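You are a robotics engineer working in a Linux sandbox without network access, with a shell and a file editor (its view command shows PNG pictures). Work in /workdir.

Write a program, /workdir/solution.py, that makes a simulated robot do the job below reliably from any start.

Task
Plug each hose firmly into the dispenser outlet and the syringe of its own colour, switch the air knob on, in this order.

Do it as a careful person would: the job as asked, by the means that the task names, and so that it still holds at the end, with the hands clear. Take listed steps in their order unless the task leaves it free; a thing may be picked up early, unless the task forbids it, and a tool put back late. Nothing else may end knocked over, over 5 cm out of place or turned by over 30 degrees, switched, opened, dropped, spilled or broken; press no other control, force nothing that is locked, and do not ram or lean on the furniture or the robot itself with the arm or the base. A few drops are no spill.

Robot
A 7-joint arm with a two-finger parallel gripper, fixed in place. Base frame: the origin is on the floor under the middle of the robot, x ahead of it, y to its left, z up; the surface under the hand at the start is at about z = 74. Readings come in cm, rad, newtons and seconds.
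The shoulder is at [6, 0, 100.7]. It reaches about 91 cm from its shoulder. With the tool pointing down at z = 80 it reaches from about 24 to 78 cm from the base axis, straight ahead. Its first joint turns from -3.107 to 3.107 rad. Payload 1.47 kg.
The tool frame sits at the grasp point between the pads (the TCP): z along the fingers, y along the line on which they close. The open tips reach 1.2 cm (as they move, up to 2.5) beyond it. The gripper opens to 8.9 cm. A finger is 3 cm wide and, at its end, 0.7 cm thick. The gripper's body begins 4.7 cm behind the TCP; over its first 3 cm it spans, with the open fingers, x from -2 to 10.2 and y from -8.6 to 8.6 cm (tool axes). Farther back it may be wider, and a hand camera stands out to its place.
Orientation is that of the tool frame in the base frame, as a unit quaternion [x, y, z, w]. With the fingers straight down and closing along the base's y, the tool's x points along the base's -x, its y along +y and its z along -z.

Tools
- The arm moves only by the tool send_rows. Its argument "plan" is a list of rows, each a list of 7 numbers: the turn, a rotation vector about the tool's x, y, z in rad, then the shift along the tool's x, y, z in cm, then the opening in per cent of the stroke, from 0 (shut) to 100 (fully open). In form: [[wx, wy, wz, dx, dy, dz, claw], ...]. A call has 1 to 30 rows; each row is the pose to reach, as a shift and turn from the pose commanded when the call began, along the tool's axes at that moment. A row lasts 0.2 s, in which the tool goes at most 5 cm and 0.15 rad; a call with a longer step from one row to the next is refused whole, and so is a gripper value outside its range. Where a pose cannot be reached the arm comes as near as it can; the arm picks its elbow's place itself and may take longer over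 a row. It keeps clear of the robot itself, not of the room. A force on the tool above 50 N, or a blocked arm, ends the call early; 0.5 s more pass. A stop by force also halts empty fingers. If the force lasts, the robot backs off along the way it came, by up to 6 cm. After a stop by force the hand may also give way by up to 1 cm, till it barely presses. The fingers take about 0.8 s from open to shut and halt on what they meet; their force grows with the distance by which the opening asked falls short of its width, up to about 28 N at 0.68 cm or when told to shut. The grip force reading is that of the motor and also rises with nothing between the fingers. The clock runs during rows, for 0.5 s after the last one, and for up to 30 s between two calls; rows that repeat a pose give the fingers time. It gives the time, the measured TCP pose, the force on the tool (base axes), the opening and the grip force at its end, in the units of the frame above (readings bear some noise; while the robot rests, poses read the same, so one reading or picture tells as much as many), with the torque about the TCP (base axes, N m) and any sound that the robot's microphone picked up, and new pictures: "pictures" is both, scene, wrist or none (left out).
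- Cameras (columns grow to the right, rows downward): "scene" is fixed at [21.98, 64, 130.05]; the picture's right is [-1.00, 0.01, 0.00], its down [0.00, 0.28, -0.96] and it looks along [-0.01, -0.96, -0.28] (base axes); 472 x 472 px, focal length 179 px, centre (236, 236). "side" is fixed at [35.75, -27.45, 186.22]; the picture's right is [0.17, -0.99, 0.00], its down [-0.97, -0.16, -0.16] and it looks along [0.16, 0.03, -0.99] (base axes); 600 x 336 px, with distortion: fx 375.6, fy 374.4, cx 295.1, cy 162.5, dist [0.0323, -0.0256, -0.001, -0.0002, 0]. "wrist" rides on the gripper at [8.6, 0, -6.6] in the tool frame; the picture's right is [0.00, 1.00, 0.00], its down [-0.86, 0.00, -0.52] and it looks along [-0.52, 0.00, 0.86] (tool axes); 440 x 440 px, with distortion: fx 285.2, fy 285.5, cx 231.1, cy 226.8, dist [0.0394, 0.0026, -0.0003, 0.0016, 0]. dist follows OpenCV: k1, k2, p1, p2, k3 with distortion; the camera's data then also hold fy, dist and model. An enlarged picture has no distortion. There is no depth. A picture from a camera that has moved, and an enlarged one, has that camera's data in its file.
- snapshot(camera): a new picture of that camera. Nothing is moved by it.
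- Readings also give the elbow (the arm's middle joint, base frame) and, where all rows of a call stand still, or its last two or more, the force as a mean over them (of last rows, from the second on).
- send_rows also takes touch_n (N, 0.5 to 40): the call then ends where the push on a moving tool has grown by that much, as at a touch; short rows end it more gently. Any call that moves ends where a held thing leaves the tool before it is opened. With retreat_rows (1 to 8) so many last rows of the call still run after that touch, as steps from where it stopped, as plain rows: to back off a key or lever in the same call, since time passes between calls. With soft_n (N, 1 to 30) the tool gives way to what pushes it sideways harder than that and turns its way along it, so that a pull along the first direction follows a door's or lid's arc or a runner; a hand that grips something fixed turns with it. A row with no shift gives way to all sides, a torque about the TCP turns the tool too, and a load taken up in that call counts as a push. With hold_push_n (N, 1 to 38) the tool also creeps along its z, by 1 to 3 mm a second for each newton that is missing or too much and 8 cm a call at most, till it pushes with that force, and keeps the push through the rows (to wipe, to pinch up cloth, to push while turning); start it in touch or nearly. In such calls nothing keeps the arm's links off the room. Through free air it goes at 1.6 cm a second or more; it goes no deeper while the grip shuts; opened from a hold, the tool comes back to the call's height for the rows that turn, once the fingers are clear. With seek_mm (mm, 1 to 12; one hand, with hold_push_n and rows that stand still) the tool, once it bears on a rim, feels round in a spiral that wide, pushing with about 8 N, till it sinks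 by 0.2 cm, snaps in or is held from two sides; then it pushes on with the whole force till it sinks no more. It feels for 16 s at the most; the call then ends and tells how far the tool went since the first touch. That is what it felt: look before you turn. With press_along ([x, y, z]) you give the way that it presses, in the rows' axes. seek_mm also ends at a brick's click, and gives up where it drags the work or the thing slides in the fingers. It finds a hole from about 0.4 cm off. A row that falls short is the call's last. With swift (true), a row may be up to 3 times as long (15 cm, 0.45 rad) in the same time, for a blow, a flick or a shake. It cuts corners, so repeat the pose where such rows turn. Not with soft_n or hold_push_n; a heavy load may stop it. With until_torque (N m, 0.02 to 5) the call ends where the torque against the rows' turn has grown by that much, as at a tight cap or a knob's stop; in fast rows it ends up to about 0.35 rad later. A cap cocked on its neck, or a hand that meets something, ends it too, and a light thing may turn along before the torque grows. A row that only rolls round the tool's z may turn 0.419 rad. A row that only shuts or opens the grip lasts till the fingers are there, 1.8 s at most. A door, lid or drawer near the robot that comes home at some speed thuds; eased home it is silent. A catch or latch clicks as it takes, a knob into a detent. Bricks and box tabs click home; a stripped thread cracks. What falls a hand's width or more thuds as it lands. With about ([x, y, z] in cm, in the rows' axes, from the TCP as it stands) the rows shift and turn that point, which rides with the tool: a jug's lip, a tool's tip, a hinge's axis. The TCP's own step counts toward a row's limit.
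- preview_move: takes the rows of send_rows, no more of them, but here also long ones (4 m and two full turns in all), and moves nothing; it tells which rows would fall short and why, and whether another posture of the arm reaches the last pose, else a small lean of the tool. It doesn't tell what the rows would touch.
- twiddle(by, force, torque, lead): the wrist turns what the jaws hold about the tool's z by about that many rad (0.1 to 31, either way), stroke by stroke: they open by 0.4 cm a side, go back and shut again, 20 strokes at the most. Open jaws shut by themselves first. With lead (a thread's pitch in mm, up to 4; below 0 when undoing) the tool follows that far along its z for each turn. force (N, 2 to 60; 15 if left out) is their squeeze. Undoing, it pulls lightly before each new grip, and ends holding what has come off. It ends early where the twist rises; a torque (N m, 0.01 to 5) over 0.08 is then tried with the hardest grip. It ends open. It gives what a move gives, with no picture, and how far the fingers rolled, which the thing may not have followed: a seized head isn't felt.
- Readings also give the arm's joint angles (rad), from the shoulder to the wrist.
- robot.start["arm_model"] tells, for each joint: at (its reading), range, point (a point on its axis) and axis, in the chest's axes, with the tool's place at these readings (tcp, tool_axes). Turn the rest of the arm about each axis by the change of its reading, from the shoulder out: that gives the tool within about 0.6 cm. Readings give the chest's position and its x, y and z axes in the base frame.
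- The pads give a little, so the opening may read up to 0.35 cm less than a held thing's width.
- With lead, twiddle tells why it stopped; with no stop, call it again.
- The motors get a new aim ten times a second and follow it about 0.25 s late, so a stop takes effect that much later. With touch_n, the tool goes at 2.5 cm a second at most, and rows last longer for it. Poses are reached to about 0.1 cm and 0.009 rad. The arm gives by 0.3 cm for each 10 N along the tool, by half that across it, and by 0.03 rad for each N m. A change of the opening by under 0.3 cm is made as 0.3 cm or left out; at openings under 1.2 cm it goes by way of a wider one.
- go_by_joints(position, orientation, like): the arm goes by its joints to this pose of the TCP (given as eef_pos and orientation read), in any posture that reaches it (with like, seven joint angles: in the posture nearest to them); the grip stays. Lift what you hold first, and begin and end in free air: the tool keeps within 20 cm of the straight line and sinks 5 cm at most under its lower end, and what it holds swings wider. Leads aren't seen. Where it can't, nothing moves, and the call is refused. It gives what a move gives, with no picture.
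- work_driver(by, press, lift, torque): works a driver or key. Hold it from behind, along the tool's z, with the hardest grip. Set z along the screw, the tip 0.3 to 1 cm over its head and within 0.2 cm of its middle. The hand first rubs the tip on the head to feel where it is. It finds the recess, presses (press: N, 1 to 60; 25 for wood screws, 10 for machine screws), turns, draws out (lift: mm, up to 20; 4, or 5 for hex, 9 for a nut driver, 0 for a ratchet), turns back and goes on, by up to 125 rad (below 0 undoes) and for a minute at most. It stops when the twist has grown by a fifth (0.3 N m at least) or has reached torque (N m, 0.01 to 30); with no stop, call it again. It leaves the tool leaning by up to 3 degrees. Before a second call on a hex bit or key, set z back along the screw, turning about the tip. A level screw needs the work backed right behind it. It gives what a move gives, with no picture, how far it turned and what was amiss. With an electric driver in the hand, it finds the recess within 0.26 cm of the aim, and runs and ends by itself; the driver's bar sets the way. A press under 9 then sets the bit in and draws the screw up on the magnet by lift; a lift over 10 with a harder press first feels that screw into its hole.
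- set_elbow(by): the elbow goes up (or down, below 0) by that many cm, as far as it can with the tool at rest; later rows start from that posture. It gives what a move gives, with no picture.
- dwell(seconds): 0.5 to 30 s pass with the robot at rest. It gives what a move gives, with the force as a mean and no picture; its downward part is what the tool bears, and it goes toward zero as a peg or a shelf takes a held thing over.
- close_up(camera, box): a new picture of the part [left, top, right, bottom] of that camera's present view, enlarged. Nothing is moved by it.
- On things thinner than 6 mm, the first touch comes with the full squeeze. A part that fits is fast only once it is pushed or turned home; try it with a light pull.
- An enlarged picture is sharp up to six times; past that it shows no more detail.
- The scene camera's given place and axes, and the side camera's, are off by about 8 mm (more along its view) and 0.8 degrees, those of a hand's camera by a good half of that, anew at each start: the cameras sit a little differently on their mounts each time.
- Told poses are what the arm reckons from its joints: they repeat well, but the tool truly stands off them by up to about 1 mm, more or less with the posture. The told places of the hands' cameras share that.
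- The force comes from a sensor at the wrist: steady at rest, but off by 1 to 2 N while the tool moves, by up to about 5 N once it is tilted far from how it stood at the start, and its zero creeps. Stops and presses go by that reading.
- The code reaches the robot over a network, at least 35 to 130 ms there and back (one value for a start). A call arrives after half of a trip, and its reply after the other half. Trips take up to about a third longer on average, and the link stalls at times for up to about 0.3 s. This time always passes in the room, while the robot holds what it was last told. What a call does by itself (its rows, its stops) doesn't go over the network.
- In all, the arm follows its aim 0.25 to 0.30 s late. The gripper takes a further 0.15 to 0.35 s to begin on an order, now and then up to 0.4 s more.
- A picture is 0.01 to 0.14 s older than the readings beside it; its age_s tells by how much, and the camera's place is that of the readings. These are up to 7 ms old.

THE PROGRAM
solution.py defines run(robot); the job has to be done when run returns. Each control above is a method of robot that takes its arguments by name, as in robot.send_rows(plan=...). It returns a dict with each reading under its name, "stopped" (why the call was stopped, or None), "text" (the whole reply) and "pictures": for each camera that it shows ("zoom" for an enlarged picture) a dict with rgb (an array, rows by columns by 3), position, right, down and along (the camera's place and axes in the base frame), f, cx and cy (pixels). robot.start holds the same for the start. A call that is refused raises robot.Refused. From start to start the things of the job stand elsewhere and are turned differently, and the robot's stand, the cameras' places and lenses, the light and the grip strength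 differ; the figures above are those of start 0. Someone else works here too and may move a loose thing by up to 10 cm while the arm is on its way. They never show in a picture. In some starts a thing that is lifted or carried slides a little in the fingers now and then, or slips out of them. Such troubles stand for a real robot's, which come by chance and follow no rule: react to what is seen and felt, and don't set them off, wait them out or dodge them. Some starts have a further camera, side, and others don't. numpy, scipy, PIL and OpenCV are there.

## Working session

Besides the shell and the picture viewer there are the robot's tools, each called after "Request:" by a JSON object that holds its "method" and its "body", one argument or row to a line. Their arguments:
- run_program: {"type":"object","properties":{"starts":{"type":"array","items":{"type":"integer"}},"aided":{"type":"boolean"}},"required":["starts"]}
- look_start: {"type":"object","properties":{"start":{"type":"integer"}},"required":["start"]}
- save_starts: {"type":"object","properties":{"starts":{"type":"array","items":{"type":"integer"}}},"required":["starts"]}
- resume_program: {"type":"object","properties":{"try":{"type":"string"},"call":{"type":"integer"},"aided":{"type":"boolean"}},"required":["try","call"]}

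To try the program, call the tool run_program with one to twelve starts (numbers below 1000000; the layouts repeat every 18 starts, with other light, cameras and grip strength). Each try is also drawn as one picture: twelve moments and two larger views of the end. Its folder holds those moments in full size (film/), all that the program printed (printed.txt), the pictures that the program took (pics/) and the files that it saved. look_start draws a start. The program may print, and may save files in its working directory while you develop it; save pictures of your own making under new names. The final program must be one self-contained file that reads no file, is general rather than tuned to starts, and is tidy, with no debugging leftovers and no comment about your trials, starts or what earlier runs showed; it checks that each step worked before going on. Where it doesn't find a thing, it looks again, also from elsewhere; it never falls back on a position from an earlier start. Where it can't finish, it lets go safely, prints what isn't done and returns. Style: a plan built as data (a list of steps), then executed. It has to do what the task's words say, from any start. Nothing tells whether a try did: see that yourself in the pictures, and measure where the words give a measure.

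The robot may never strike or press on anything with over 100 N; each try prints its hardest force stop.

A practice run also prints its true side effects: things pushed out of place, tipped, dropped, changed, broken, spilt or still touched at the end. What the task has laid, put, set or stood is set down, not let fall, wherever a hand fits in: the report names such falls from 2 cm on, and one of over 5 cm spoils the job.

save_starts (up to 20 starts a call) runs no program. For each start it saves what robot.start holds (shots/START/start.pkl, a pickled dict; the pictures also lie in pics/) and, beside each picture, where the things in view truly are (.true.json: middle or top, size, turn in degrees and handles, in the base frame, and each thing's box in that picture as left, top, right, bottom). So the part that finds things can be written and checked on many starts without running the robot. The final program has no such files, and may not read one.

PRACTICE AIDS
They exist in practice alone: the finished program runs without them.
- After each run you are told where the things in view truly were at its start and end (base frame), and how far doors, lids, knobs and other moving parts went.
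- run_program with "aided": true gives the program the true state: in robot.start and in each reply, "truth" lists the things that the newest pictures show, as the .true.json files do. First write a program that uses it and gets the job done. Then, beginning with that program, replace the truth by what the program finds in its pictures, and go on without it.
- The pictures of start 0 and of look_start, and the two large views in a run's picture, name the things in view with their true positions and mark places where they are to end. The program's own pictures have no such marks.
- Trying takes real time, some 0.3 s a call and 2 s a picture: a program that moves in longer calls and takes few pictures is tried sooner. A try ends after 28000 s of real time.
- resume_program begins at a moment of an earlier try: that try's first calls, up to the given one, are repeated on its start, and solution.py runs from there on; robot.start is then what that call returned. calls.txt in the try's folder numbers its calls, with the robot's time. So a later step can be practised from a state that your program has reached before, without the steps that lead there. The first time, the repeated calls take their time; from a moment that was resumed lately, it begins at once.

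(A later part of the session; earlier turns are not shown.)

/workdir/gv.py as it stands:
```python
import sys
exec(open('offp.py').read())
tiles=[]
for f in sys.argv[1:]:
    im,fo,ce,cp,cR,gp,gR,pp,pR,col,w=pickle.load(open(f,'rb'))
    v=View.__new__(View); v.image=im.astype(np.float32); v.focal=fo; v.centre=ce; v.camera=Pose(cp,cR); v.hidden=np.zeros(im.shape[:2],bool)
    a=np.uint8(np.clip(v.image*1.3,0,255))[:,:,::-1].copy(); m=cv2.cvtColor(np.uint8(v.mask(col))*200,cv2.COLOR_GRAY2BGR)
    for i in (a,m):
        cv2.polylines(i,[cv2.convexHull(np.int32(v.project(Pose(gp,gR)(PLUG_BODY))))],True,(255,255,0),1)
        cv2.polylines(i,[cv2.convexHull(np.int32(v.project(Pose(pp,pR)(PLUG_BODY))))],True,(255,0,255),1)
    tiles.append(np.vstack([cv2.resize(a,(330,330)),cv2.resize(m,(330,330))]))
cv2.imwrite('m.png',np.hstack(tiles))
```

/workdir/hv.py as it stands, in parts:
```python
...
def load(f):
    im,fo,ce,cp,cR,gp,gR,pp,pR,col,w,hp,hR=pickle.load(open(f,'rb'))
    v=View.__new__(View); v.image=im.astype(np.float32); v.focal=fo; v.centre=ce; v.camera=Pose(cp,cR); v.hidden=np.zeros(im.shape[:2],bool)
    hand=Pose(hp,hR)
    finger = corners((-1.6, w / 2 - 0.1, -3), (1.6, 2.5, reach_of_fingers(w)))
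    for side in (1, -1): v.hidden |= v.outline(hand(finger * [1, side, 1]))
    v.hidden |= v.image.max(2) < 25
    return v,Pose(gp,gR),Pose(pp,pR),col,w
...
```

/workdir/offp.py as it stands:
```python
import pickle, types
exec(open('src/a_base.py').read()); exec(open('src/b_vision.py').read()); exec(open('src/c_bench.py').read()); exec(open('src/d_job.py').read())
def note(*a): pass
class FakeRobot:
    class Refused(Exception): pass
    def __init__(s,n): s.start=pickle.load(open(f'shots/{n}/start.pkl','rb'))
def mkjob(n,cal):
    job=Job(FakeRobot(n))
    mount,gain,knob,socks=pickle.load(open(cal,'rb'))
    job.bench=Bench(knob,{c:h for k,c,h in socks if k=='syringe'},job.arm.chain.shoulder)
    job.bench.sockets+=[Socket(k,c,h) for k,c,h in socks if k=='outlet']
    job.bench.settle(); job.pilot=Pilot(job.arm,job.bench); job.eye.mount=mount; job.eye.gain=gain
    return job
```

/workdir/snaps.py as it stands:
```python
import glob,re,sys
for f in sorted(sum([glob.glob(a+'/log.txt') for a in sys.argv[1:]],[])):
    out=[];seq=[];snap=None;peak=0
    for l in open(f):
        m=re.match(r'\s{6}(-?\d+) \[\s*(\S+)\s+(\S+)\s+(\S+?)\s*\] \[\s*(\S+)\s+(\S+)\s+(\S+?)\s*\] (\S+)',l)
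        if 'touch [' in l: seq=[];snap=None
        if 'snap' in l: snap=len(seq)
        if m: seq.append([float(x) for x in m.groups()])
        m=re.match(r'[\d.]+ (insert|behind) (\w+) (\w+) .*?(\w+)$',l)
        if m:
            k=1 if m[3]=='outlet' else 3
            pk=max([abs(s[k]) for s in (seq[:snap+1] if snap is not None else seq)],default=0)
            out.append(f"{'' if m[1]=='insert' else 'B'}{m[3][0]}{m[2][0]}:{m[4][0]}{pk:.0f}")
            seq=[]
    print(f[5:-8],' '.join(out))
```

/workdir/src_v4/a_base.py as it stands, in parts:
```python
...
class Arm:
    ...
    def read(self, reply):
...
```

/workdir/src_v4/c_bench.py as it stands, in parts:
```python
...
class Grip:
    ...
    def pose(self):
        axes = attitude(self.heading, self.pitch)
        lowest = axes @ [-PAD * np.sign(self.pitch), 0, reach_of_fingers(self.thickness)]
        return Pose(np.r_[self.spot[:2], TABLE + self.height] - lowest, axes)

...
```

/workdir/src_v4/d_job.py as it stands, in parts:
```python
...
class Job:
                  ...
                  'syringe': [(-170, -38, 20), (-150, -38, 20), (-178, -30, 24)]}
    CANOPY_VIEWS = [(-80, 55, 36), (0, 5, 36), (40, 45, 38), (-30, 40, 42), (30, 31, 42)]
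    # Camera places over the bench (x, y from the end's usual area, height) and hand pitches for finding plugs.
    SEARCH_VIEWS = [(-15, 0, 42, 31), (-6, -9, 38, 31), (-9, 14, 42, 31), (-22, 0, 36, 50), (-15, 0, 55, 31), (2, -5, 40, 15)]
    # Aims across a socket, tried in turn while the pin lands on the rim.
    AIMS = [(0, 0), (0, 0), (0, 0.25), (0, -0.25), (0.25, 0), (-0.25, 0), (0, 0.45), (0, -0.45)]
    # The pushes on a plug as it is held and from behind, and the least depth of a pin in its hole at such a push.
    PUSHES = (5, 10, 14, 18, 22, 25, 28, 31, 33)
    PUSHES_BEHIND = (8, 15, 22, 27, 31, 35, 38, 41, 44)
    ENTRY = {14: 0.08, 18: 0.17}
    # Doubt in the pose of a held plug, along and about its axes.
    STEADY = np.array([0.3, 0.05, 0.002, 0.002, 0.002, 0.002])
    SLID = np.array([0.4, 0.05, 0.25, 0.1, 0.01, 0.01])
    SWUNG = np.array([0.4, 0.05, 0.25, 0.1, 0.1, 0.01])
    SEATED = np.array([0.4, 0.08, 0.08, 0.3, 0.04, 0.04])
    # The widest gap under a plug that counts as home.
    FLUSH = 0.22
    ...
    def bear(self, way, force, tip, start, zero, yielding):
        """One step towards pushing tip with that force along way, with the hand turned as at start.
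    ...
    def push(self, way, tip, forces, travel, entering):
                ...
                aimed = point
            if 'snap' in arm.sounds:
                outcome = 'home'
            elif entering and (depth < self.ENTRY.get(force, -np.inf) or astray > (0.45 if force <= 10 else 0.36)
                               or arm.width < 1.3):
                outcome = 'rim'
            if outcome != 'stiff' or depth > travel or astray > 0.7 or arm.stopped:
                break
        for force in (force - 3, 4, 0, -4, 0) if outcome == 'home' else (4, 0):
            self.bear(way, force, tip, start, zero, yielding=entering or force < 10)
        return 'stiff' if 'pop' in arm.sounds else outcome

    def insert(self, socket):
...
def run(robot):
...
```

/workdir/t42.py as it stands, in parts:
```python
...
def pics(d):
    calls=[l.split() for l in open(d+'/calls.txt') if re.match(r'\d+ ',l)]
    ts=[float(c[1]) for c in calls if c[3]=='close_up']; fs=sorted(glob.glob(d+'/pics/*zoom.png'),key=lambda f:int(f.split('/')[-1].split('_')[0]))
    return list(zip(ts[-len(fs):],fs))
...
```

Request:
{"method": "run_program", "body": {
  "starts": [37,38,39,40,41,42,45,87]
}}

```text
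start 37: the program ran to its end; ended at 1057 s after 607 calls; force stops 1, the hardest at 51 N; side effects: none; picture: runs/035_start37/film.png
truly, at the start (base frame, cm): yellow hose middle [32.6, 34.3, 74.3]; yellow hose plug middle [15.9, 51.9, 74.7], turned 44.0 degrees; yellow hose plug middle [49.3, 16.8, 74.7], turned -136.0 degrees; green hose middle [34.9, 26.3, 74.3]; green hose plug middle [18.2, 43.9, 74.7], turned 43.0 degrees; green hose plug middle [51.5, 8.8, 74.7], turned -137.0 degrees; red hose middle [47.2, 34.7, 74.6]; red hose plug middle [30.3, 52.3, 74.7], turned 50.0 degrees; red hose plug middle [67.2, 20.9, 74.7], turned -130.0 degrees; air knob middle [39.4, 52.0, 84.2], turned to 0.0 degrees (shut 0.0, open 90.0)
truly, at the end (base frame, cm): yellow hose middle [46.3, 32.2, 83.4]; yellow hose plug middle [36.9, 46.1, 78.5], turned -44.0 degrees; yellow hose plug middle [60.1, 24.8, 89.7], turned 87.0 degrees; green hose middle [42.5, 32.9, 81.0]; green hose plug middle [41.0, 42.0, 78.4], turned -41.0 degrees; green hose plug middle [50.9, 34.0, 89.7], turned 85.0 degrees; red hose middle [41.3, 36.0, 82.3]; red hose plug middle [32.8, 50.2, 78.5], turned -44.0 degrees; red hose plug middle [55.5, 29.4, 89.7], turned 53.0 degrees; air knob middle [39.4, 52.0, 84.2], turned to 90.0 degrees (shut 0.0, open 90.0)
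truly, parts that move: air knob turns from 0 (shut) to 90 (open) degrees: 0 at the start, 0 to 90 on the way, 90 at the end

start 38: the program ran to its end; ended at 609 s after 395 calls; force stops 0; side effects: none; picture: runs/035_start38/film.png
truly, at the start (base frame, cm): yellow hose middle [36.8, 18.2, 74.3]; yellow hose plug middle [18.4, 33.9, 74.7], turned 50.0 degrees; yellow hose plug middle [55.2, 2.5, 74.7], turned -130.0 degrees; green hose middle [50.4, 21.4, 74.4]; green hose plug middle [37.7, 41.8, 74.7], turned 31.0 degrees; green hose plug middle [63.4, 1.1, 74.7], turned -151.0 degrees; red hose middle [39.7, 26.6, 74.4]; red hose plug middle [20.2, 39.4, 74.7], turned 56.0 degrees; red hose plug middle [59.5, 14.4, 74.7], turned -117.0 degrees; air knob middle [46.5, 44.9, 84.2], turned to 0.0 degrees (shut 0.0, open 90.0)
truly, at the end (base frame, cm): yellow hose middle [52.2, 24.9, 84.0]; yellow hose plug middle [44.0, 39.0, 78.5], turned -44.0 degrees; yellow hose plug middle [67.2, 17.7, 89.7], turned 85.0 degrees; green hose middle [49.6, 25.3, 82.4]; green hose plug middle [48.1, 34.9, 78.5], turned -43.0 degrees; green hose plug middle [58.0, 26.9, 89.7], turned 87.0 degrees; red hose middle [48.4, 29.5, 83.6]; red hose plug middle [39.9, 43.1, 78.5], turned -43.0 degrees; red hose plug middle [62.6, 22.3, 89.7], turned 86.0 degrees; air knob middle [46.5, 44.9, 84.2], turned to 90.0 degrees (shut 0.0, open 90.0)
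truly, parts that move: air knob turns from 0 (shut) to 90 (open) degrees: 0 at the start, 0 to 90 on the way, 90 at the end

start 39: the program ran to its end; ended at 541 s after 349 calls; force stops 0; side effects: none; picture: runs/035_start39/film.png
truly, at the start (base frame, cm): yellow hose middle [44.1, -32.9, 74.3]; yellow hose plug middle [41.5, -8.9, 74.7], turned 6.0 degrees; yellow hose plug middle [46.8, -57.0, 74.7], turned -174.0 degrees; green hose middle [50.7, -18.9, 74.3]; green hose plug middle [54.5, 5.0, 74.7], turned -10.0 degrees; green hose plug middle [46.4, -42.7, 74.7], turned 165.0 degrees; red hose middle [56.5, -29.7, 74.3]; red hose plug middle [57.7, -5.6, 74.7], turned -3.0 degrees; red hose plug middle [55.3, -54.0, 74.7], turned 177.0 degrees; air knob middle [69.6, -11.1, 84.2], turned to 0.0 degrees (shut 0.0, open 90.0)
truly, at the end (base frame, cm): yellow hose middle [60.0, -30.1, 83.7]; yellow hose plug middle [63.7, -13.5, 78.5], turned -89.0 degrees; yellow hose plug middle [65.0, -44.9, 89.7], turned 42.0 degrees; green hose middle [58.0, -26.6, 81.2]; green hose plug middle [63.7, -19.3, 78.5], turned -89.0 degrees; green hose plug middle [65.0, -32.0, 89.7], turned 41.0 degrees; red hose middle [60.7, -23.5, 83.2]; red hose plug middle [63.7, -7.7, 78.5], turned -88.0 degrees; red hose plug middle [64.9, -38.5, 89.7], turned 41.0 degrees; air knob middle [69.6, -11.1, 84.2], turned to 90.0 degrees (shut 0.0, open 90.0)
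truly, parts that move: air knob turns from 0 (shut) to 90 (open) degrees: 0 at the start, 0 to 90 on the way, 90 at the end

start 40: the program ran to its end; ended at 623 s after 413 calls; force stops 0; side effects: none; picture: runs/035_start40/film.png
truly, at the start (base frame, cm): yellow hose middle [41.4, 20.2, 74.3]; yellow hose plug middle [21.9, 34.6, 74.7], turned 54.0 degrees; yellow hose plug middle [60.9, 5.9, 74.7], turned -126.0 degrees; green hose middle [58.1, 14.2, 74.4]; green hose plug middle [38.4, 28.1, 74.7], turned 49.0 degrees; green hose plug middle [78.2, 0.9, 74.7], turned -126.0 degrees; red hose middle [54.5, 16.4, 74.4]; red hose plug middle [39.1, 34.4, 74.7], turned 43.0 degrees; red hose plug middle [70.8, -1.2, 74.7], turned -138.0 degrees; air knob middle [50.0, 41.4, 84.2], turned to 0.0 degrees (shut 0.0, open 90.0)
truly, at the end (base frame, cm): yellow hose middle [56.5, 21.1, 83.6]; yellow hose plug middle [47.5, 35.5, 78.5], turned -44.0 degrees; yellow hose plug middle [70.7, 14.2, 89.7], turned 88.0 degrees; green hose middle [53.4, 22.4, 81.2]; green hose plug middle [51.6, 31.4, 78.5], turned -44.0 degrees; green hose plug middle [61.5, 23.3, 89.7], turned 85.0 degrees; red hose middle [53.3, 25.9, 83.8]; red hose plug middle [43.4, 39.5, 78.5], turned -41.0 degrees; red hose plug middle [66.1, 18.7, 89.7], turned 89.0 degrees; air knob middle [50.0, 41.4, 84.2], turned to 90.0 degrees (shut 0.0, open 90.0)
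truly, parts that move: air knob turns from 0 (shut) to 90 (open) degrees: 0 at the start, 0 to 90 on the way, 90 at the end

start 41: the program ran to its end; ended at 547 s after 354 calls; force stops 0; side effects: none; picture: runs/035_start41/film.png
truly, at the start (base frame, cm): yellow hose middle [55.0, 7.3, 74.3]; yellow hose plug middle [36.8, 23.2, 74.7], turned 52.0 degrees; yellow hose plug middle [74.9, -6.8, 74.7], turned -128.0 degrees; green hose middle [62.3, 9.8, 74.4]; green hose plug middle [42.3, 23.7, 74.7], turned 49.0 degrees; green hose plug middle [82.5, -3.6, 74.7], turned -124.0 degrees; red hose middle [47.9, 25.4, 74.3]; red hose plug middle [34.2, 45.1, 74.7], turned 33.0 degrees; red hose plug middle [60.8, 5.6, 74.7], turned -142.0 degrees; air knob middle [53.5, 37.8, 84.2], turned to 0.0 degrees (shut 0.0, open 90.0)
truly, at the end (base frame, cm): yellow hose middle [59.9, 17.3, 83.7]; yellow hose plug middle [51.1, 32.0, 78.5], turned -44.0 degrees; yellow hose plug middle [74.2, 10.6, 89.7], turned 87.0 degrees; green hose middle [57.1, 18.8, 81.2]; green hose plug middle [55.2, 27.9, 78.5], turned -45.0 degrees; green hose plug middle [65.0, 19.8, 89.7], turned 86.0 degrees; red hose middle [55.5, 22.4, 83.4]; red hose plug middle [47.0, 36.1, 78.5], turned -43.0 degrees; red hose plug middle [69.6, 15.2, 89.8], turned 86.0 degrees; air knob middle [53.5, 37.8, 84.2], turned to 90.0 degrees (shut 0.0, open 90.0)
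truly, parts that move: air knob turns from 0 (shut) to 90 (open) degrees: 0 at the start, 0 to 90 on the way, 90 at the end

start 42: the program ran to its end; ended at 598 s after 375 calls; force stops 0; side effects: none; picture: runs/035_start42/film.png
truly, at the start (base frame, cm): yellow hose middle [57.6, 11.4, 74.4]; yellow hose plug middle [38.5, 26.0, 74.8], turned 49.0 degrees; yellow hose plug middle [76.8, -3.1, 74.7], turned -128.0 degrees; green hose middle [50.5, 19.5, 74.4]; green hose plug middle [32.9, 35.7, 74.7], turned 47.0 degrees; green hose plug middle [68.5, 4.0, 74.7], turned -125.0 degrees; red hose middle [62.7, 21.6, 74.3]; red hose plug middle [43.9, 36.7, 74.7], turned 54.0 degrees; red hose plug middle [83.2, 8.3, 74.7], turned -126.0 degrees; air knob middle [53.5, 44.9, 84.2], turned to 0.0 degrees (shut 0.0, open 90.0)
truly, at the end (base frame, cm): yellow hose middle [60.2, 25.3, 83.4]; yellow hose plug middle [51.1, 39.0, 78.5], turned -44.0 degrees; yellow hose plug middle [74.2, 17.6, 89.7], turned 86.0 degrees; green hose middle [56.1, 25.6, 81.4]; green hose plug middle [55.2, 34.9, 78.5], turned -44.0 degrees; green hose plug middle [65.0, 26.9, 89.7], turned 85.0 degrees; red hose middle [55.8, 29.7, 83.2]; red hose plug middle [46.9, 43.1, 78.5], turned -45.0 degrees; red hose plug middle [69.6, 22.3, 89.7], turned 85.0 degrees; air knob middle [53.5, 44.9, 84.2], turned to 90.0 degrees (shut 0.0, open 90.0)
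truly, parts that move: air knob turns from 0 (shut) to 90 (open) degrees: 0 at the start, 0 to 90 on the way, 90 at the end

start 45: the program ran to its end; ended at 512 s after 339 calls; force stops 0; side effects: none; picture: runs/035_start45/film.png
truly, at the start (base frame, cm): yellow hose middle [38.5, 25.7, 74.4]; yellow hose plug middle [22.2, 43.6, 74.7], turned 40.0 degrees; yellow hose plug middle [55.3, 8.4, 74.7], turned -135.0 degrees; green hose middle [47.8, 20.2, 74.4]; green hose plug middle [31.7, 38.0, 74.7], turned 43.0 degrees; green hose plug middle [63.9, 2.2, 74.7], turned -141.0 degrees; red hose middle [54.9, 29.0, 74.3]; red hose plug middle [42.2, 49.6, 74.7], turned 32.0 degrees; red hose plug middle [67.6, 8.4, 74.7], turned -148.0 degrees; air knob middle [53.5, 44.9, 84.2], turned to 0.0 degrees (shut 0.0, open 90.0)
truly, at the end (base frame, cm): yellow hose middle [60.0, 25.4, 83.6]; yellow hose plug middle [51.1, 39.0, 78.5], turned -44.0 degrees; yellow hose plug middle [74.2, 17.7, 89.7], turned 85.0 degrees; green hose middle [56.2, 25.5, 80.9]; green hose plug middle [55.1, 34.9, 78.5], turned -45.0 degrees; green hose plug middle [65.0, 26.9, 89.7], turned 86.0 degrees; red hose middle [55.9, 29.8, 83.2]; red hose plug middle [47.0, 43.1, 78.5], turned -44.0 degrees; red hose plug middle [69.6, 22.3, 89.8], turned 85.0 degrees; air knob middle [53.5, 44.9, 84.2], turned to 90.0 degrees (shut 0.0, open 90.0)
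truly, parts that move: air knob turns from 0 (shut) to 90 (open) degrees: 0 at the start, 0 to 90 on the way, 90 at the end

start 87: the program ran to its end; ended at 909 s after 557 calls; force stops 0; side effects: none; picture: runs/035_start87/film.png
truly, at the start (base frame, cm): yellow hose middle [31.6, 15.8, 74.3]; yellow hose plug middle [14.4, 32.8, 74.7], turned 45.0 degrees; yellow hose plug middle [48.8, -1.2, 74.7], turned -135.0 degrees; green hose middle [42.0, 24.5, 74.4]; green hose plug middle [30.9, 45.4, 74.7], turned 35.0 degrees; green hose plug middle [53.8, 4.1, 74.7], turned -144.0 degrees; red hose middle [48.2, 20.8, 74.3]; red hose plug middle [29.9, 36.0, 74.7], turned 48.0 degrees; red hose plug middle [67.0, 6.1, 74.7], turned -131.0 degrees; air knob middle [39.4, 44.9, 84.2], turned to 0.0 degrees (shut 0.0, open 90.0)
truly, at the end (base frame, cm): yellow hose middle [45.4, 25.0, 83.8]; yellow hose plug middle [36.9, 39.0, 78.5], turned -44.0 degrees; yellow hose plug middle [60.1, 17.7, 89.7], turned 85.0 degrees; green hose middle [42.5, 26.4, 81.0]; green hose plug middle [41.0, 34.9, 78.5], turned -44.0 degrees; green hose plug middle [50.9, 26.9, 89.7], turned 83.0 degrees; red hose middle [41.9, 29.8, 83.2]; red hose plug middle [32.8, 43.1, 78.5], turned -42.0 degrees; red hose plug middle [55.4, 22.2, 89.7], turned 84.0 degrees; air knob middle [39.4, 44.9, 84.2], turned to 90.0 degrees (shut 0.0, open 90.0)
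truly, parts that move: air knob turns from 0 (shut) to 90 (open) degrees: 0 at the start, 0 to 90 on the way, 90 at the end
```

```bash
cd /workdir; cat > lg2.sh <<'E'
#!/bin/bash
for d in "$@"; do echo "== $d"; grep -v '^      \|blob' $d/log.txt | sed 's/the commanded pose.*//' | grep "free \|MISHAP\|mishap\|FAILED\|refused\|shift \|rim\|left the\|draw out\|its limit\|put back\|resting.*, [1-9][0-9]*)\]" | sed 's/np.True_/T/g; s/np.False_/F/g; s/np.float64//g' | cut -c1-130; done
E
chmod +x lg2.sh; ./lg2.sh runs/035_start37 runs/035_start87; python snaps.py 'runs/035_*'; for d in runs/035_start{38,39,40,41,42,45}; do echo $d; ./lg2.sh $d | grep -i "mishap\|fail\|refus\|left the\|rim"; done
```

```text
== runs/035_start37
78.7 free green syringe [-22.12 -39.17  74.81] -91 True False
78.7 free red syringe [ -2.52 -41.66  74.78] -85 False False
102.4 FAILED bring the plug for the second syringe to the front the red hose cannot be reached
111.4 free yellow syringe [-18.04 -31.86  74.75] -91 True False
114.2 free green outlet [-20.74   9.3   74.79] 89 True [(T, True)]
   ! 186.0 stopped in row 3: the force on the tool passed its limit at 51 N (the readings are from after the stop); 
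208.7 free yellow outlet [-16.75  16.53  74.75] 88 True [(T, True)]
260.6 free red outlet [-6.26  6.65 74.8 ] 94 True [(T, False)]
   shift [ -9.03 -14.61  74.23] -91 0 0.45 0.1 [-11.66  -3.97   0.  ] 6
298.0 free red outlet [-10.76   0.41  74.77] 66 True [(T, False)]
   shift [-17.   -11.51  74.22] -132 12 0.45 0.1 [-3.68 -3.54  0.  ] 6
327.5 free red outlet [-13.97  -3.4   74.76] 63 True [(F, False)]
   shift [-13.92  -3.42  74.75] 64 -15 1.732 0.51 [-3.56  4.43  0.  ] 6
   mishap Mishap('the fingers did not get a clean hold')
351.1 free red outlet [-12.89  -3.41  74.75] 61 True [(F, False)]
   shift [-17.55 -12.65  74.23] 41 0 0.45 0.1 [-3.14 -3.56  0.  ] 6
380.1 free red outlet [-14.09  -7.95  74.77] 45 True [(F, True)]
   shift [-14.07  -7.95  74.75] 46 40 1.732 0.1 [ 1.11 -6.12  0.  ] 6
   mishap Mishap('the fingers came down on something')
401.1 free red outlet [-14.12  -7.82  74.77] 44 True [(F, True)]
   shift [-14.6   -8.32  74.75] 45 12 1.732 0.1 [-3.6   7.76  0.  ] 6
   mishap Mishap('the fingers came down on something')
422.6 free red outlet [-14.29  -7.58  74.77] 45 True [(F, True)]
   shift [-14.24  -7.54  74.75] 45 25 1.732 0.1 [-5.12  3.09  0.  ] 6
451.3 free red outlet [-19.29  -4.7   74.79] 78 True [(F, True)]
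   resting 0.97 [((0.971), 32)]
464.7 MISHAP the plug does not lie free
487.4 free red outlet [-19.29  -4.68  74.79] 79 True [(F, True)]
   shift [-19.26  -4.64  74.75] 80 -15 1.732 0.1 [0.08 6.   0.  ] 6
523.1 free red outlet [-19.37   1.5   74.78] 85 True [(T, True)]
573.0 free green syringe [-22.09 -39.32  74.8 ] -74 True [(T, True), (T, True), (T, True)]
637.2 free red syringe [ -7.83 -38.36  74.76] -79 False [(T, False), (T, False), (T, False)]
   shift [-11.88 -31.32  74.22] 126 -15 0.45 0.1 [-8.81  5.19  0.  ] 6
680.5 free red syringe [-16.62 -33.07  74.75] -76 True [(F, False), (F, True), (F, True)]
   shift [-16.29 -34.25  74.75] -76 12 1.732 0.1 [ 3.03 -3.01  0.  ] 6
   mishap Mishap('the fingers came down on something')
709.0 free red syringe [-16.61 -33.08  74.78] -76 True [(F, False), (F, True), (F, True)]
   shift [-16.27 -34.26  74.75] 104 -15 1.732 0.1 [ 3.03 -3.01  0.  ] 6
   mishap Mishap('the fingers came down on something')
740.2 free red syringe [-16.6  -33.06  74.78] -76 True [(F, False), (F, True), (F, True)]
   shift [-16.39 -33.71  74.75] -61 12 1.732 0.1 [ 3.15 -3.03  0.  ] 6
   mishap Mishap('the fingers came down on something')
768.4 free red syringe [-16.56 -33.09  74.76] -76 True [(F, False), (F, True), (F, True)]
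   shift [-16.22 -34.28  74.75] -61 25 1.732 0.1 [ 3.02 -3.01  0.  ] 6
   mishap Mishap('the fingers did not get a clean hold')
799.3 free red syringe [-17.24 -32.59  74.78] -67 True [(F, True), (F, True), (F, True)]
   shift [-16.73 -33.71  74.75] -67 25 1.732 0.1 [ 3.47 -3.02  0.  ] 6
   mishap Mishap('the fingers came down on something')
829.2 free red syringe [-17.2  -32.58  74.77] -68 True [(F, True), (F, True), (F, True)]
   shift [-17.43 -31.9   74.75] -68 -15 1.732 0.1 [ 2.9  -2.93  0.  ] 6
865.4 free red syringe [-14.6  -35.61  74.76] -79 True [(T, True), (T, True), (T, True)]
931.0 free yellow syringe [-20.01 -33.56  74.74] -53 True [(T, True), (T, True), (T, True)]
== runs/035_start87
81.8 free green syringe [-18.22 -39.19  74.8 ] -98 True False
81.8 free red syringe [ -7.5  -47.14  74.78] -86 False False
   shift [ -7.54 -46.45  74.78] -86 12 1.732 0.1 [-3.95  1.51  0.  ] 6
113.6 free red syringe [-11.83 -46.73  74.8 ] -93 True False
113.6 free yellow syringe [-25.45 -39.39  74.75] -90 True False
116.5 free green outlet [-5.6   6.21 74.81] 78 True [(T, False)]
   shift [-9.14 -6.26 74.23] 50 40 0.45 0.1 [-11.46  -3.85   0.  ] 6
157.2 free green outlet [-12.     0.08  74.78] 43 True [(F, True)]
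   shift [-11.46   0.52  74.75] 42 12 1.732 0.1 [-5.18  7.8   0.  ] 6
185.0 free green outlet [-16.12   7.53  74.8 ] 82 True [(T, True)]
261.1 free yellow outlet [-26.27   9.06  74.75] 89 True [(T, True)]
313.5 free red outlet [-14.59   0.78  74.78] 86 True [(T, False)]
   shift [-14.57   0.78  74.75] 86 12 1.732 0.1 [-2.93 -0.01  0.  ] 6
340.0 free red outlet [-17.71   0.71  74.78] 90 True [(T, True)]
359.6 MISHAP the plug has slid too far in the fingers
409.9 free red outlet [-16.71   3.55  74.77] 47 True [(T, True)]
459.4 free green syringe [-17.31 -32.54  74.76] -75 True [(F, True), (F, True), (F, True)]
   shift [-17.41 -31.81  74.75] -77 -15 1.732 0.1 [-3.15  0.01  0.  ] 6
487.4 free green syringe [-20.56 -32.5   74.76] -84 True [(F, True), (F, True), (F, True)]
   shift [-20.56 -31.77  74.75] -86 -15 1.732 0.1 [ 5.87 -0.01  0.  ] 6
518.0 free green syringe [-14.64 -32.72  74.75] -81 True [(T, True), (T, True), (T, True)]
525.4 MISHAP the plug does not lie free
536.8 free green syringe [-14.64 -32.74  74.75] -81 True [(F, True), (F, True), (F, True)]
   shift [-14.57 -32.68  74.75] -81 -15 1.732 0.1 [-3.04  1.5   0.  ] 6
565.2 free green syringe [-17.68 -31.25  74.75] -83 True [(F, True), (T, True), (F, True)]
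572.9 MISHAP the plug does not lie free
584.1 free green syringe [-17.7  -31.27  74.76] -83 True [(F, True), (F, True), (F, True)]
   shift [-17.71 -30.52  74.75] -84 56 1.732 0.1 [-2.98 -0.01  0.  ] 6
614.8 free green syringe [-20.39 -31.25  74.76] -82 True [(F, True), (F, True), (F, True)]
   shift [-20.43 -30.51  74.75] 96 12 1.732 0.1 [-1.74 -3.01  0.  ] 6
641.5 free green syringe [-22.19 -34.29  74.79] -95 True [(F, True), (F, True), (F, True)]
   shift [-22.32 -35.51  74.75] -96 25 1.732 0.1 [7.81 0.   0.  ] 6
671.8 free green syringe [-14.84 -34.54  74.79] -74 True [(T, True), (T, True), (T, True)]
738.2 free red syringe [-18.35 -37.67  74.8 ] -68 True [(T, True), (T, True), (T, True)]
803.5 free yellow syringe [-25.45 -39.39  74.75] -89 True [(T, True), (T, True), (T, True)]
035_start37 og:s16 Bog:s47 oy:h23 or:h15 sg:h17 sr:h17 sy:s25 Bsy:h23
035_start38 og:h26 oy:h15 or:s29 Bor:h26 sg:s27 Bsg:h27 sr:h16 sy:h21
035_start39 og:h28 oy:h21 or:h20 sg:h21 sr:h25 sy:s25 Bsy:h27
035_start40 og:h15 oy:h22 or:h23 sg:h21 sr:s25 Bsr:h25 sy:s25 Bsy:h26
035_start41 og:h20 oy:h23 or:h23 sg:h17 sr:h17 sy:s26 Bsy:h26
035_start42 og:h19 oy:h20 or:s16 Bor:h16 sg:h21 sr:h24 sy:h25
035_start45 og:h27 oy:h20 or:h19 sg:h17 sr:h21 sy:h18
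035_start87 og:s27 Bog:h31 oy:h26 or:h24 sg:h21 sr:h25 sy:h17
runs/035_start38
runs/035_start39
runs/035_start40
   mishap Mishap("the move was stopped: stopped in row 14: the force on the tool changed by as much as was asked; 
runs/035_start41
runs/035_start42
runs/035_start45
   refused Refused('it found no way there; nothing moved') [ -8.96  38.39 117.73] [ 0.93 -0.95  0.58  2.28  0.87  1.13 -0.64] [ 1.
```

```bash
cd /workdir && awk '/^114.2/,/^208.7/' runs/035_start37/log.txt | grep -v "blob" | sed 's/the commanded pose is now the measured one//' | cut -c1-150; grep "gap green outlet" runs/035_start37/log.txt; python gv.py $(ls runs/035_start37/gap_* | sed -n '1p;$p') $(ls runs/035_start45/gap_* | tail -1)
```

```text
114.2 free green outlet [-20.74   9.3   74.79] 89 True [(np.True_, True)]
   resting 0.99 [(np.float64(0.99), 0)]
   relook [0.   0.05 0.14] 0.9999895489339868 [] [18.26 43.89 74.89] 43.5287789176069
   resting 0.985 [(np.float64(0.985), 0)]
   down [0.03 0.03 0.04] [0.2 0.  0.1]
   width 1.68
   inspect [0.02 0.01 0.  ] [-0.    0.01 -0.03] 0.995 1.68 tip [ 0.02  0.   -0.  ]
   carry 0 [array([-20.65,   8.23,  79.5 ]), array([-16.51,  -8.23,  83.66]), array([-10.51,  -8.23,  80.66])]
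   inspect [-0.02  0.01 -0.  ] [ 0.01 -0.01  0.03] 0.997 1.68 tip [-0.02  0.01  0.  ]
      touch [-2.07  0.83  0.62] [ 0.05  0.05 -0.02]
      5 [-2.9   0.25 -2.13] [ 0.09  0.06 -0.  ] 1.68
      10 [-6.09  0.29 -1.43] [ 0.23  0.07 -0.  ] 1.68
      14 [-10.42   0.58  -1.83] [0.35 0.04 0.01] 1.68
      18 [-15.57   0.19  -1.52] [ 0.46  0.08 -0.02] 1.68
      22 [-16.21   0.18  -2.12] [ 0.75  0.04 -0.  ] 1.68
   ! 148.9 None ['heard: snap']
      4 [-3.82 -0.88  0.1 ] [ 0.76  0.05 -0.01] 1.68
      0 [-0.71 -0.02 -0.25] [ 0.75  0.05 -0.02] 1.68
150.2 insert green outlet (0, 0) stiff
   ferrule 0.68
      touch [-3.1   0.41  0.89] [-0.01  0.01 -0.01]
      8 [-7.04  1.05 -0.12] [-0.    0.02  0.  ] 0.68
      15 [-13.02   0.83  -0.84] [ 0.03  0.   -0.01] 0.68
      22 [-18.23   1.27  -2.71] [ 0.14 -0.01  0.04] 0.68
      27 [-25.93   1.59  -2.76] [0.15 0.02 0.03] 0.68
      31 [-30.26   1.69  -2.57] [0.16 0.05 0.02] 0.68
      rocked [-30.61   1.87  -3.12] [ 0.17  0.08 -0.02] 0.68
      35 [-33.13   3.1   -4.55] [ 0.17  0.09 -0.01] 0.68
      rocked [-34.49   2.68  -2.14] [0.19 0.07 0.18] 0.68
      38 [-36.27   3.23  -1.85] [0.26 0.05 0.03] 0.72
      rocked [-33.28   3.35   2.42] [0.62 0.11 0.44] 0.72
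      41 [-40.85   4.12   7.32] [0.64 0.1  0.44] 0.72
      rocked [-39.18   3.69   7.38] [0.81 0.08 0.51] 0.76
   ! 186.0 stopped in row 3: the force on the tool passed its limit at 51 N (the readings are from after the stop);  []
      44 [-46.99   3.5   14.67] [0.79 0.07 0.47] 0.76
      4 [13.85 -1.81 -0.45] [0.03 0.39 0.82] 0.28
      0 [ 5.8  -0.57 -1.75] [0.24 0.32 0.87] 0.28
189.3 behind green outlet stiff
   gap green outlet [-0.04  0.15  0.05] 0.99
208.7 free yellow outlet [-16.75  16.53  74.75] 88 True [(np.True_, True)]
   gap green outlet [-0.04  0.15  0.05] 0.99
   gap green outlet [-0.07  0.05  0.01] 1.0
```

View /workdir/m.png

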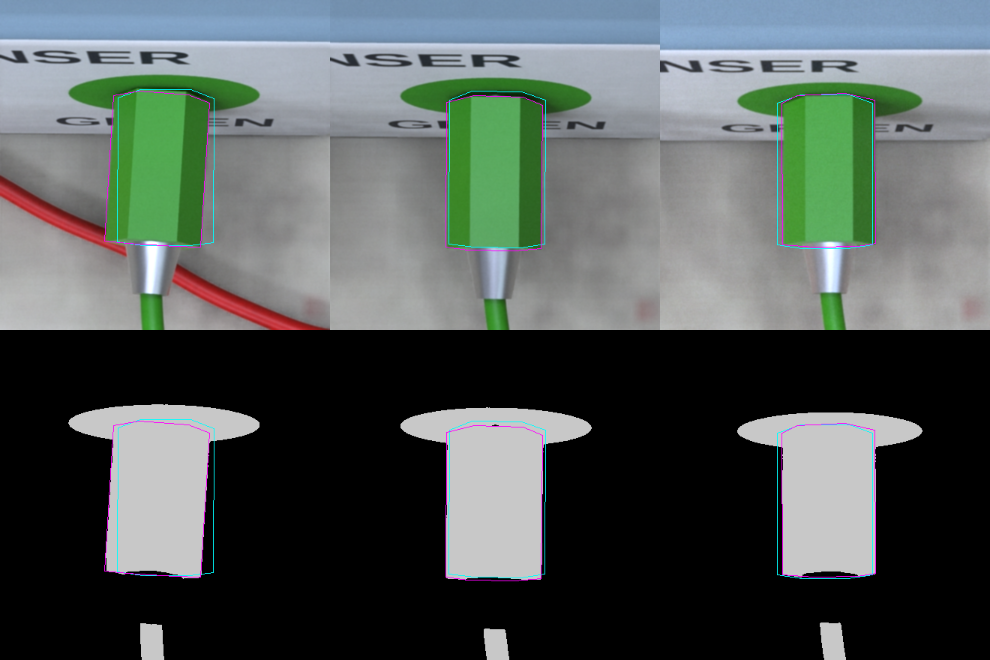

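```bash
cd /workdir && python - <<'E'
def sub(f,a,b):
    s=open(f).read(); assert s.count(a)==1,(f,a,s.count(a)); open(f,'w').write(s.replace(a,b))
J='src/d_job.py'
sub(J,'''        for force in (force - 3, 4, 0, -4, 0) if outcome == 'home' else (4, 0):
            self.bear(way, force, tip, start, zero, yielding=entering or force < 10)
        return 'stiff' if 'pop' in arm.sounds else outcome
''','''        for force in (force - 3, 4, 0) if outcome == 'home' else (4, 0):
            self.bear(way, force, tip, start, zero, yielding=entering or force < 10)
        if 'snap' not in arm.sounds:
            return outcome
        for force in (-4, 0):
            self.bear(way, force, tip, start, zero, yielding=True)
        return 'stiff' if 'pop' in arm.sounds else 'home'
''')
sub(J,"PUSHES_BEHIND = (8, 15, 22, 27, 31, 35, 38, 41, 44)","PUSHES_BEHIND = (8, 15, 22, 27, 31, 35, 38, 41)")
E
cat > cr.py <<'E'
import sys
exec(open('t42.py').read().split("if __name__")[0])
# cr.py run t1 t2 ...: the close picture after each 'free' line
d=sys.argv[1]; P=pics(d); sel=[]
for t in sys.argv[2:]:
    c=[f for tt,f in P if float(t)-0.05<=tt<=float(t)+1.0 and json.load(open(f[:-4]+'.json'))['f']>300]
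    sel.append(c[-1] if c else min(P,key=lambda p:abs(p[0]-float(t)))[1])
import subprocess; subprocess.run(['python','mont.py','m.png','4','330',*sel])
E
python cr.py runs/035_start37 327.5 380.1 401.1 451.3 680.5 740.2 799.3 829.2; cp m.png m1.png; python cr.py runs/035_start87 459.4 487.4 518 536.8 565.2 584.1 614.8 641.5; awk '/^680.5/,/^865.4/' runs/035_start37/log.txt | grep "down \[\|width"
```

```text
   down [0.02 0.1  0.89] [ 0.  -0.5  1.4]
   down [0.12 0.02 0.89] [ 0.  -0.5  1.2]
   down [0.04 0.02 0.9 ] [ 0.4 -0.6  0.9]
   down [ 0.04 -0.07 -0.02] [ 0.1 -1.3  1.1]
   width 0.56
   down [-0.02 -0.02  0.86] [ 0.1 -0.7  1.5]
   down [0.01 0.06 0.02] [ 0.1 -0.2  0.4]
   width 1.68
```

View /workdir/m1.png

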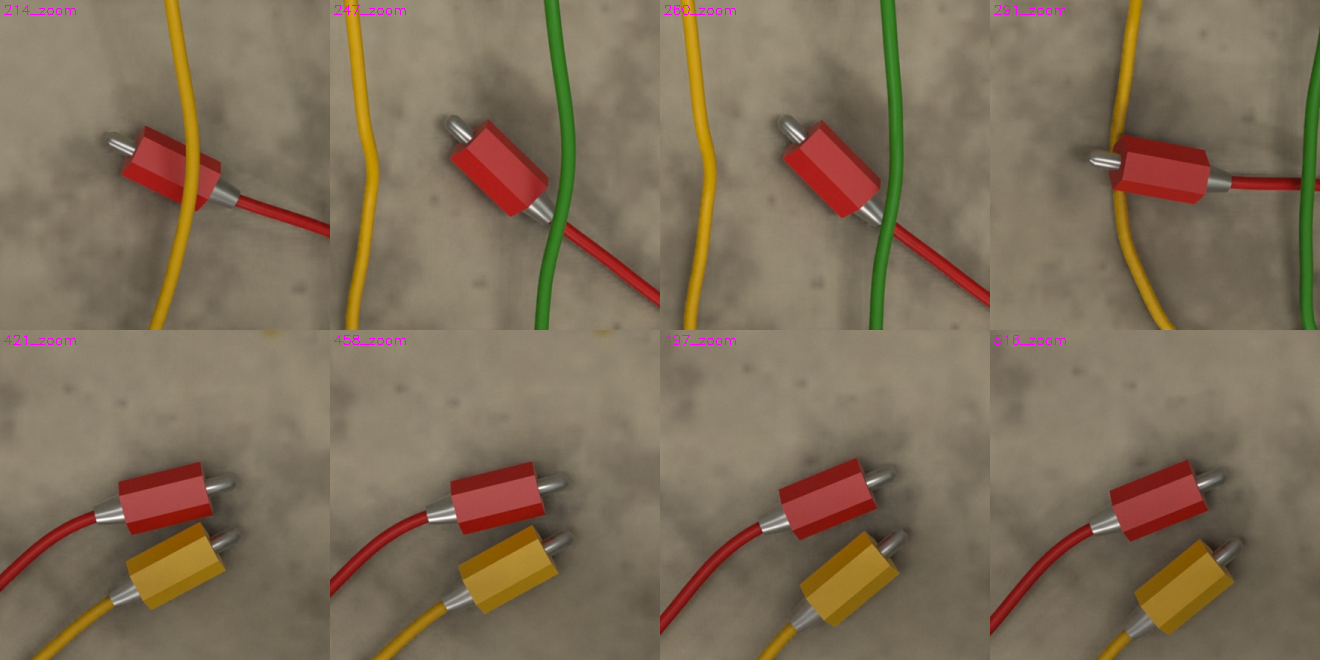

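View /workdir/m.png

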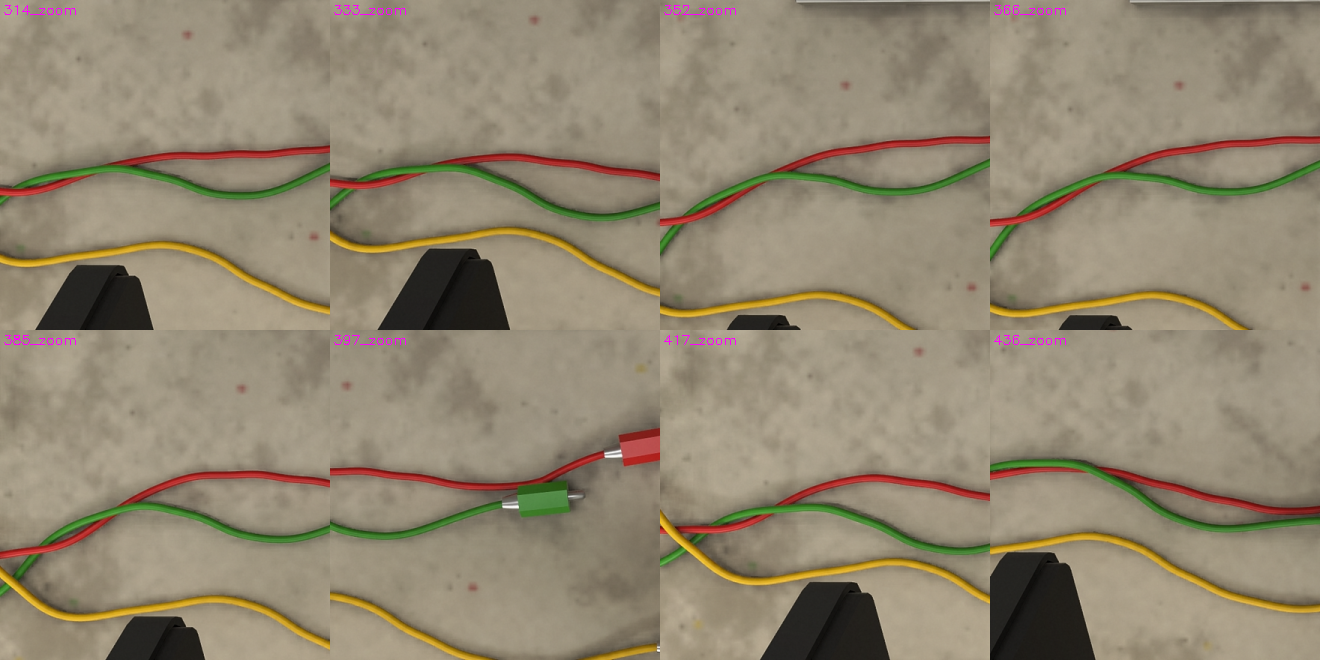

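```bash
cd /workdir && python - <<'E'
exec(open('t42.py').read().split("if __name__")[0])
d='runs/035_start87'; P=pics(d); tiles=[]
for t in (459.4,487.4,518,536.8,565.2,614.8,641.5,671.8):
    f=[f for tt,f in P if t-0.5<=tt<=t+1.0 and json.load(open(f[:-4]+'.json'))['f']<300][0]
    im=cv2.imread(f); s=im.shape[0]/440; tiles.append(cv2.resize(im[int(130*s):int(340*s),int(0):int(330*s)],(440,280)))
tiles.append(tiles[0]*0)
cv2.imwrite('m.png',np.vstack([np.hstack(tiles[i:i+3]) for i in (0,3,6)]))
E
```

```text
(no output)
```

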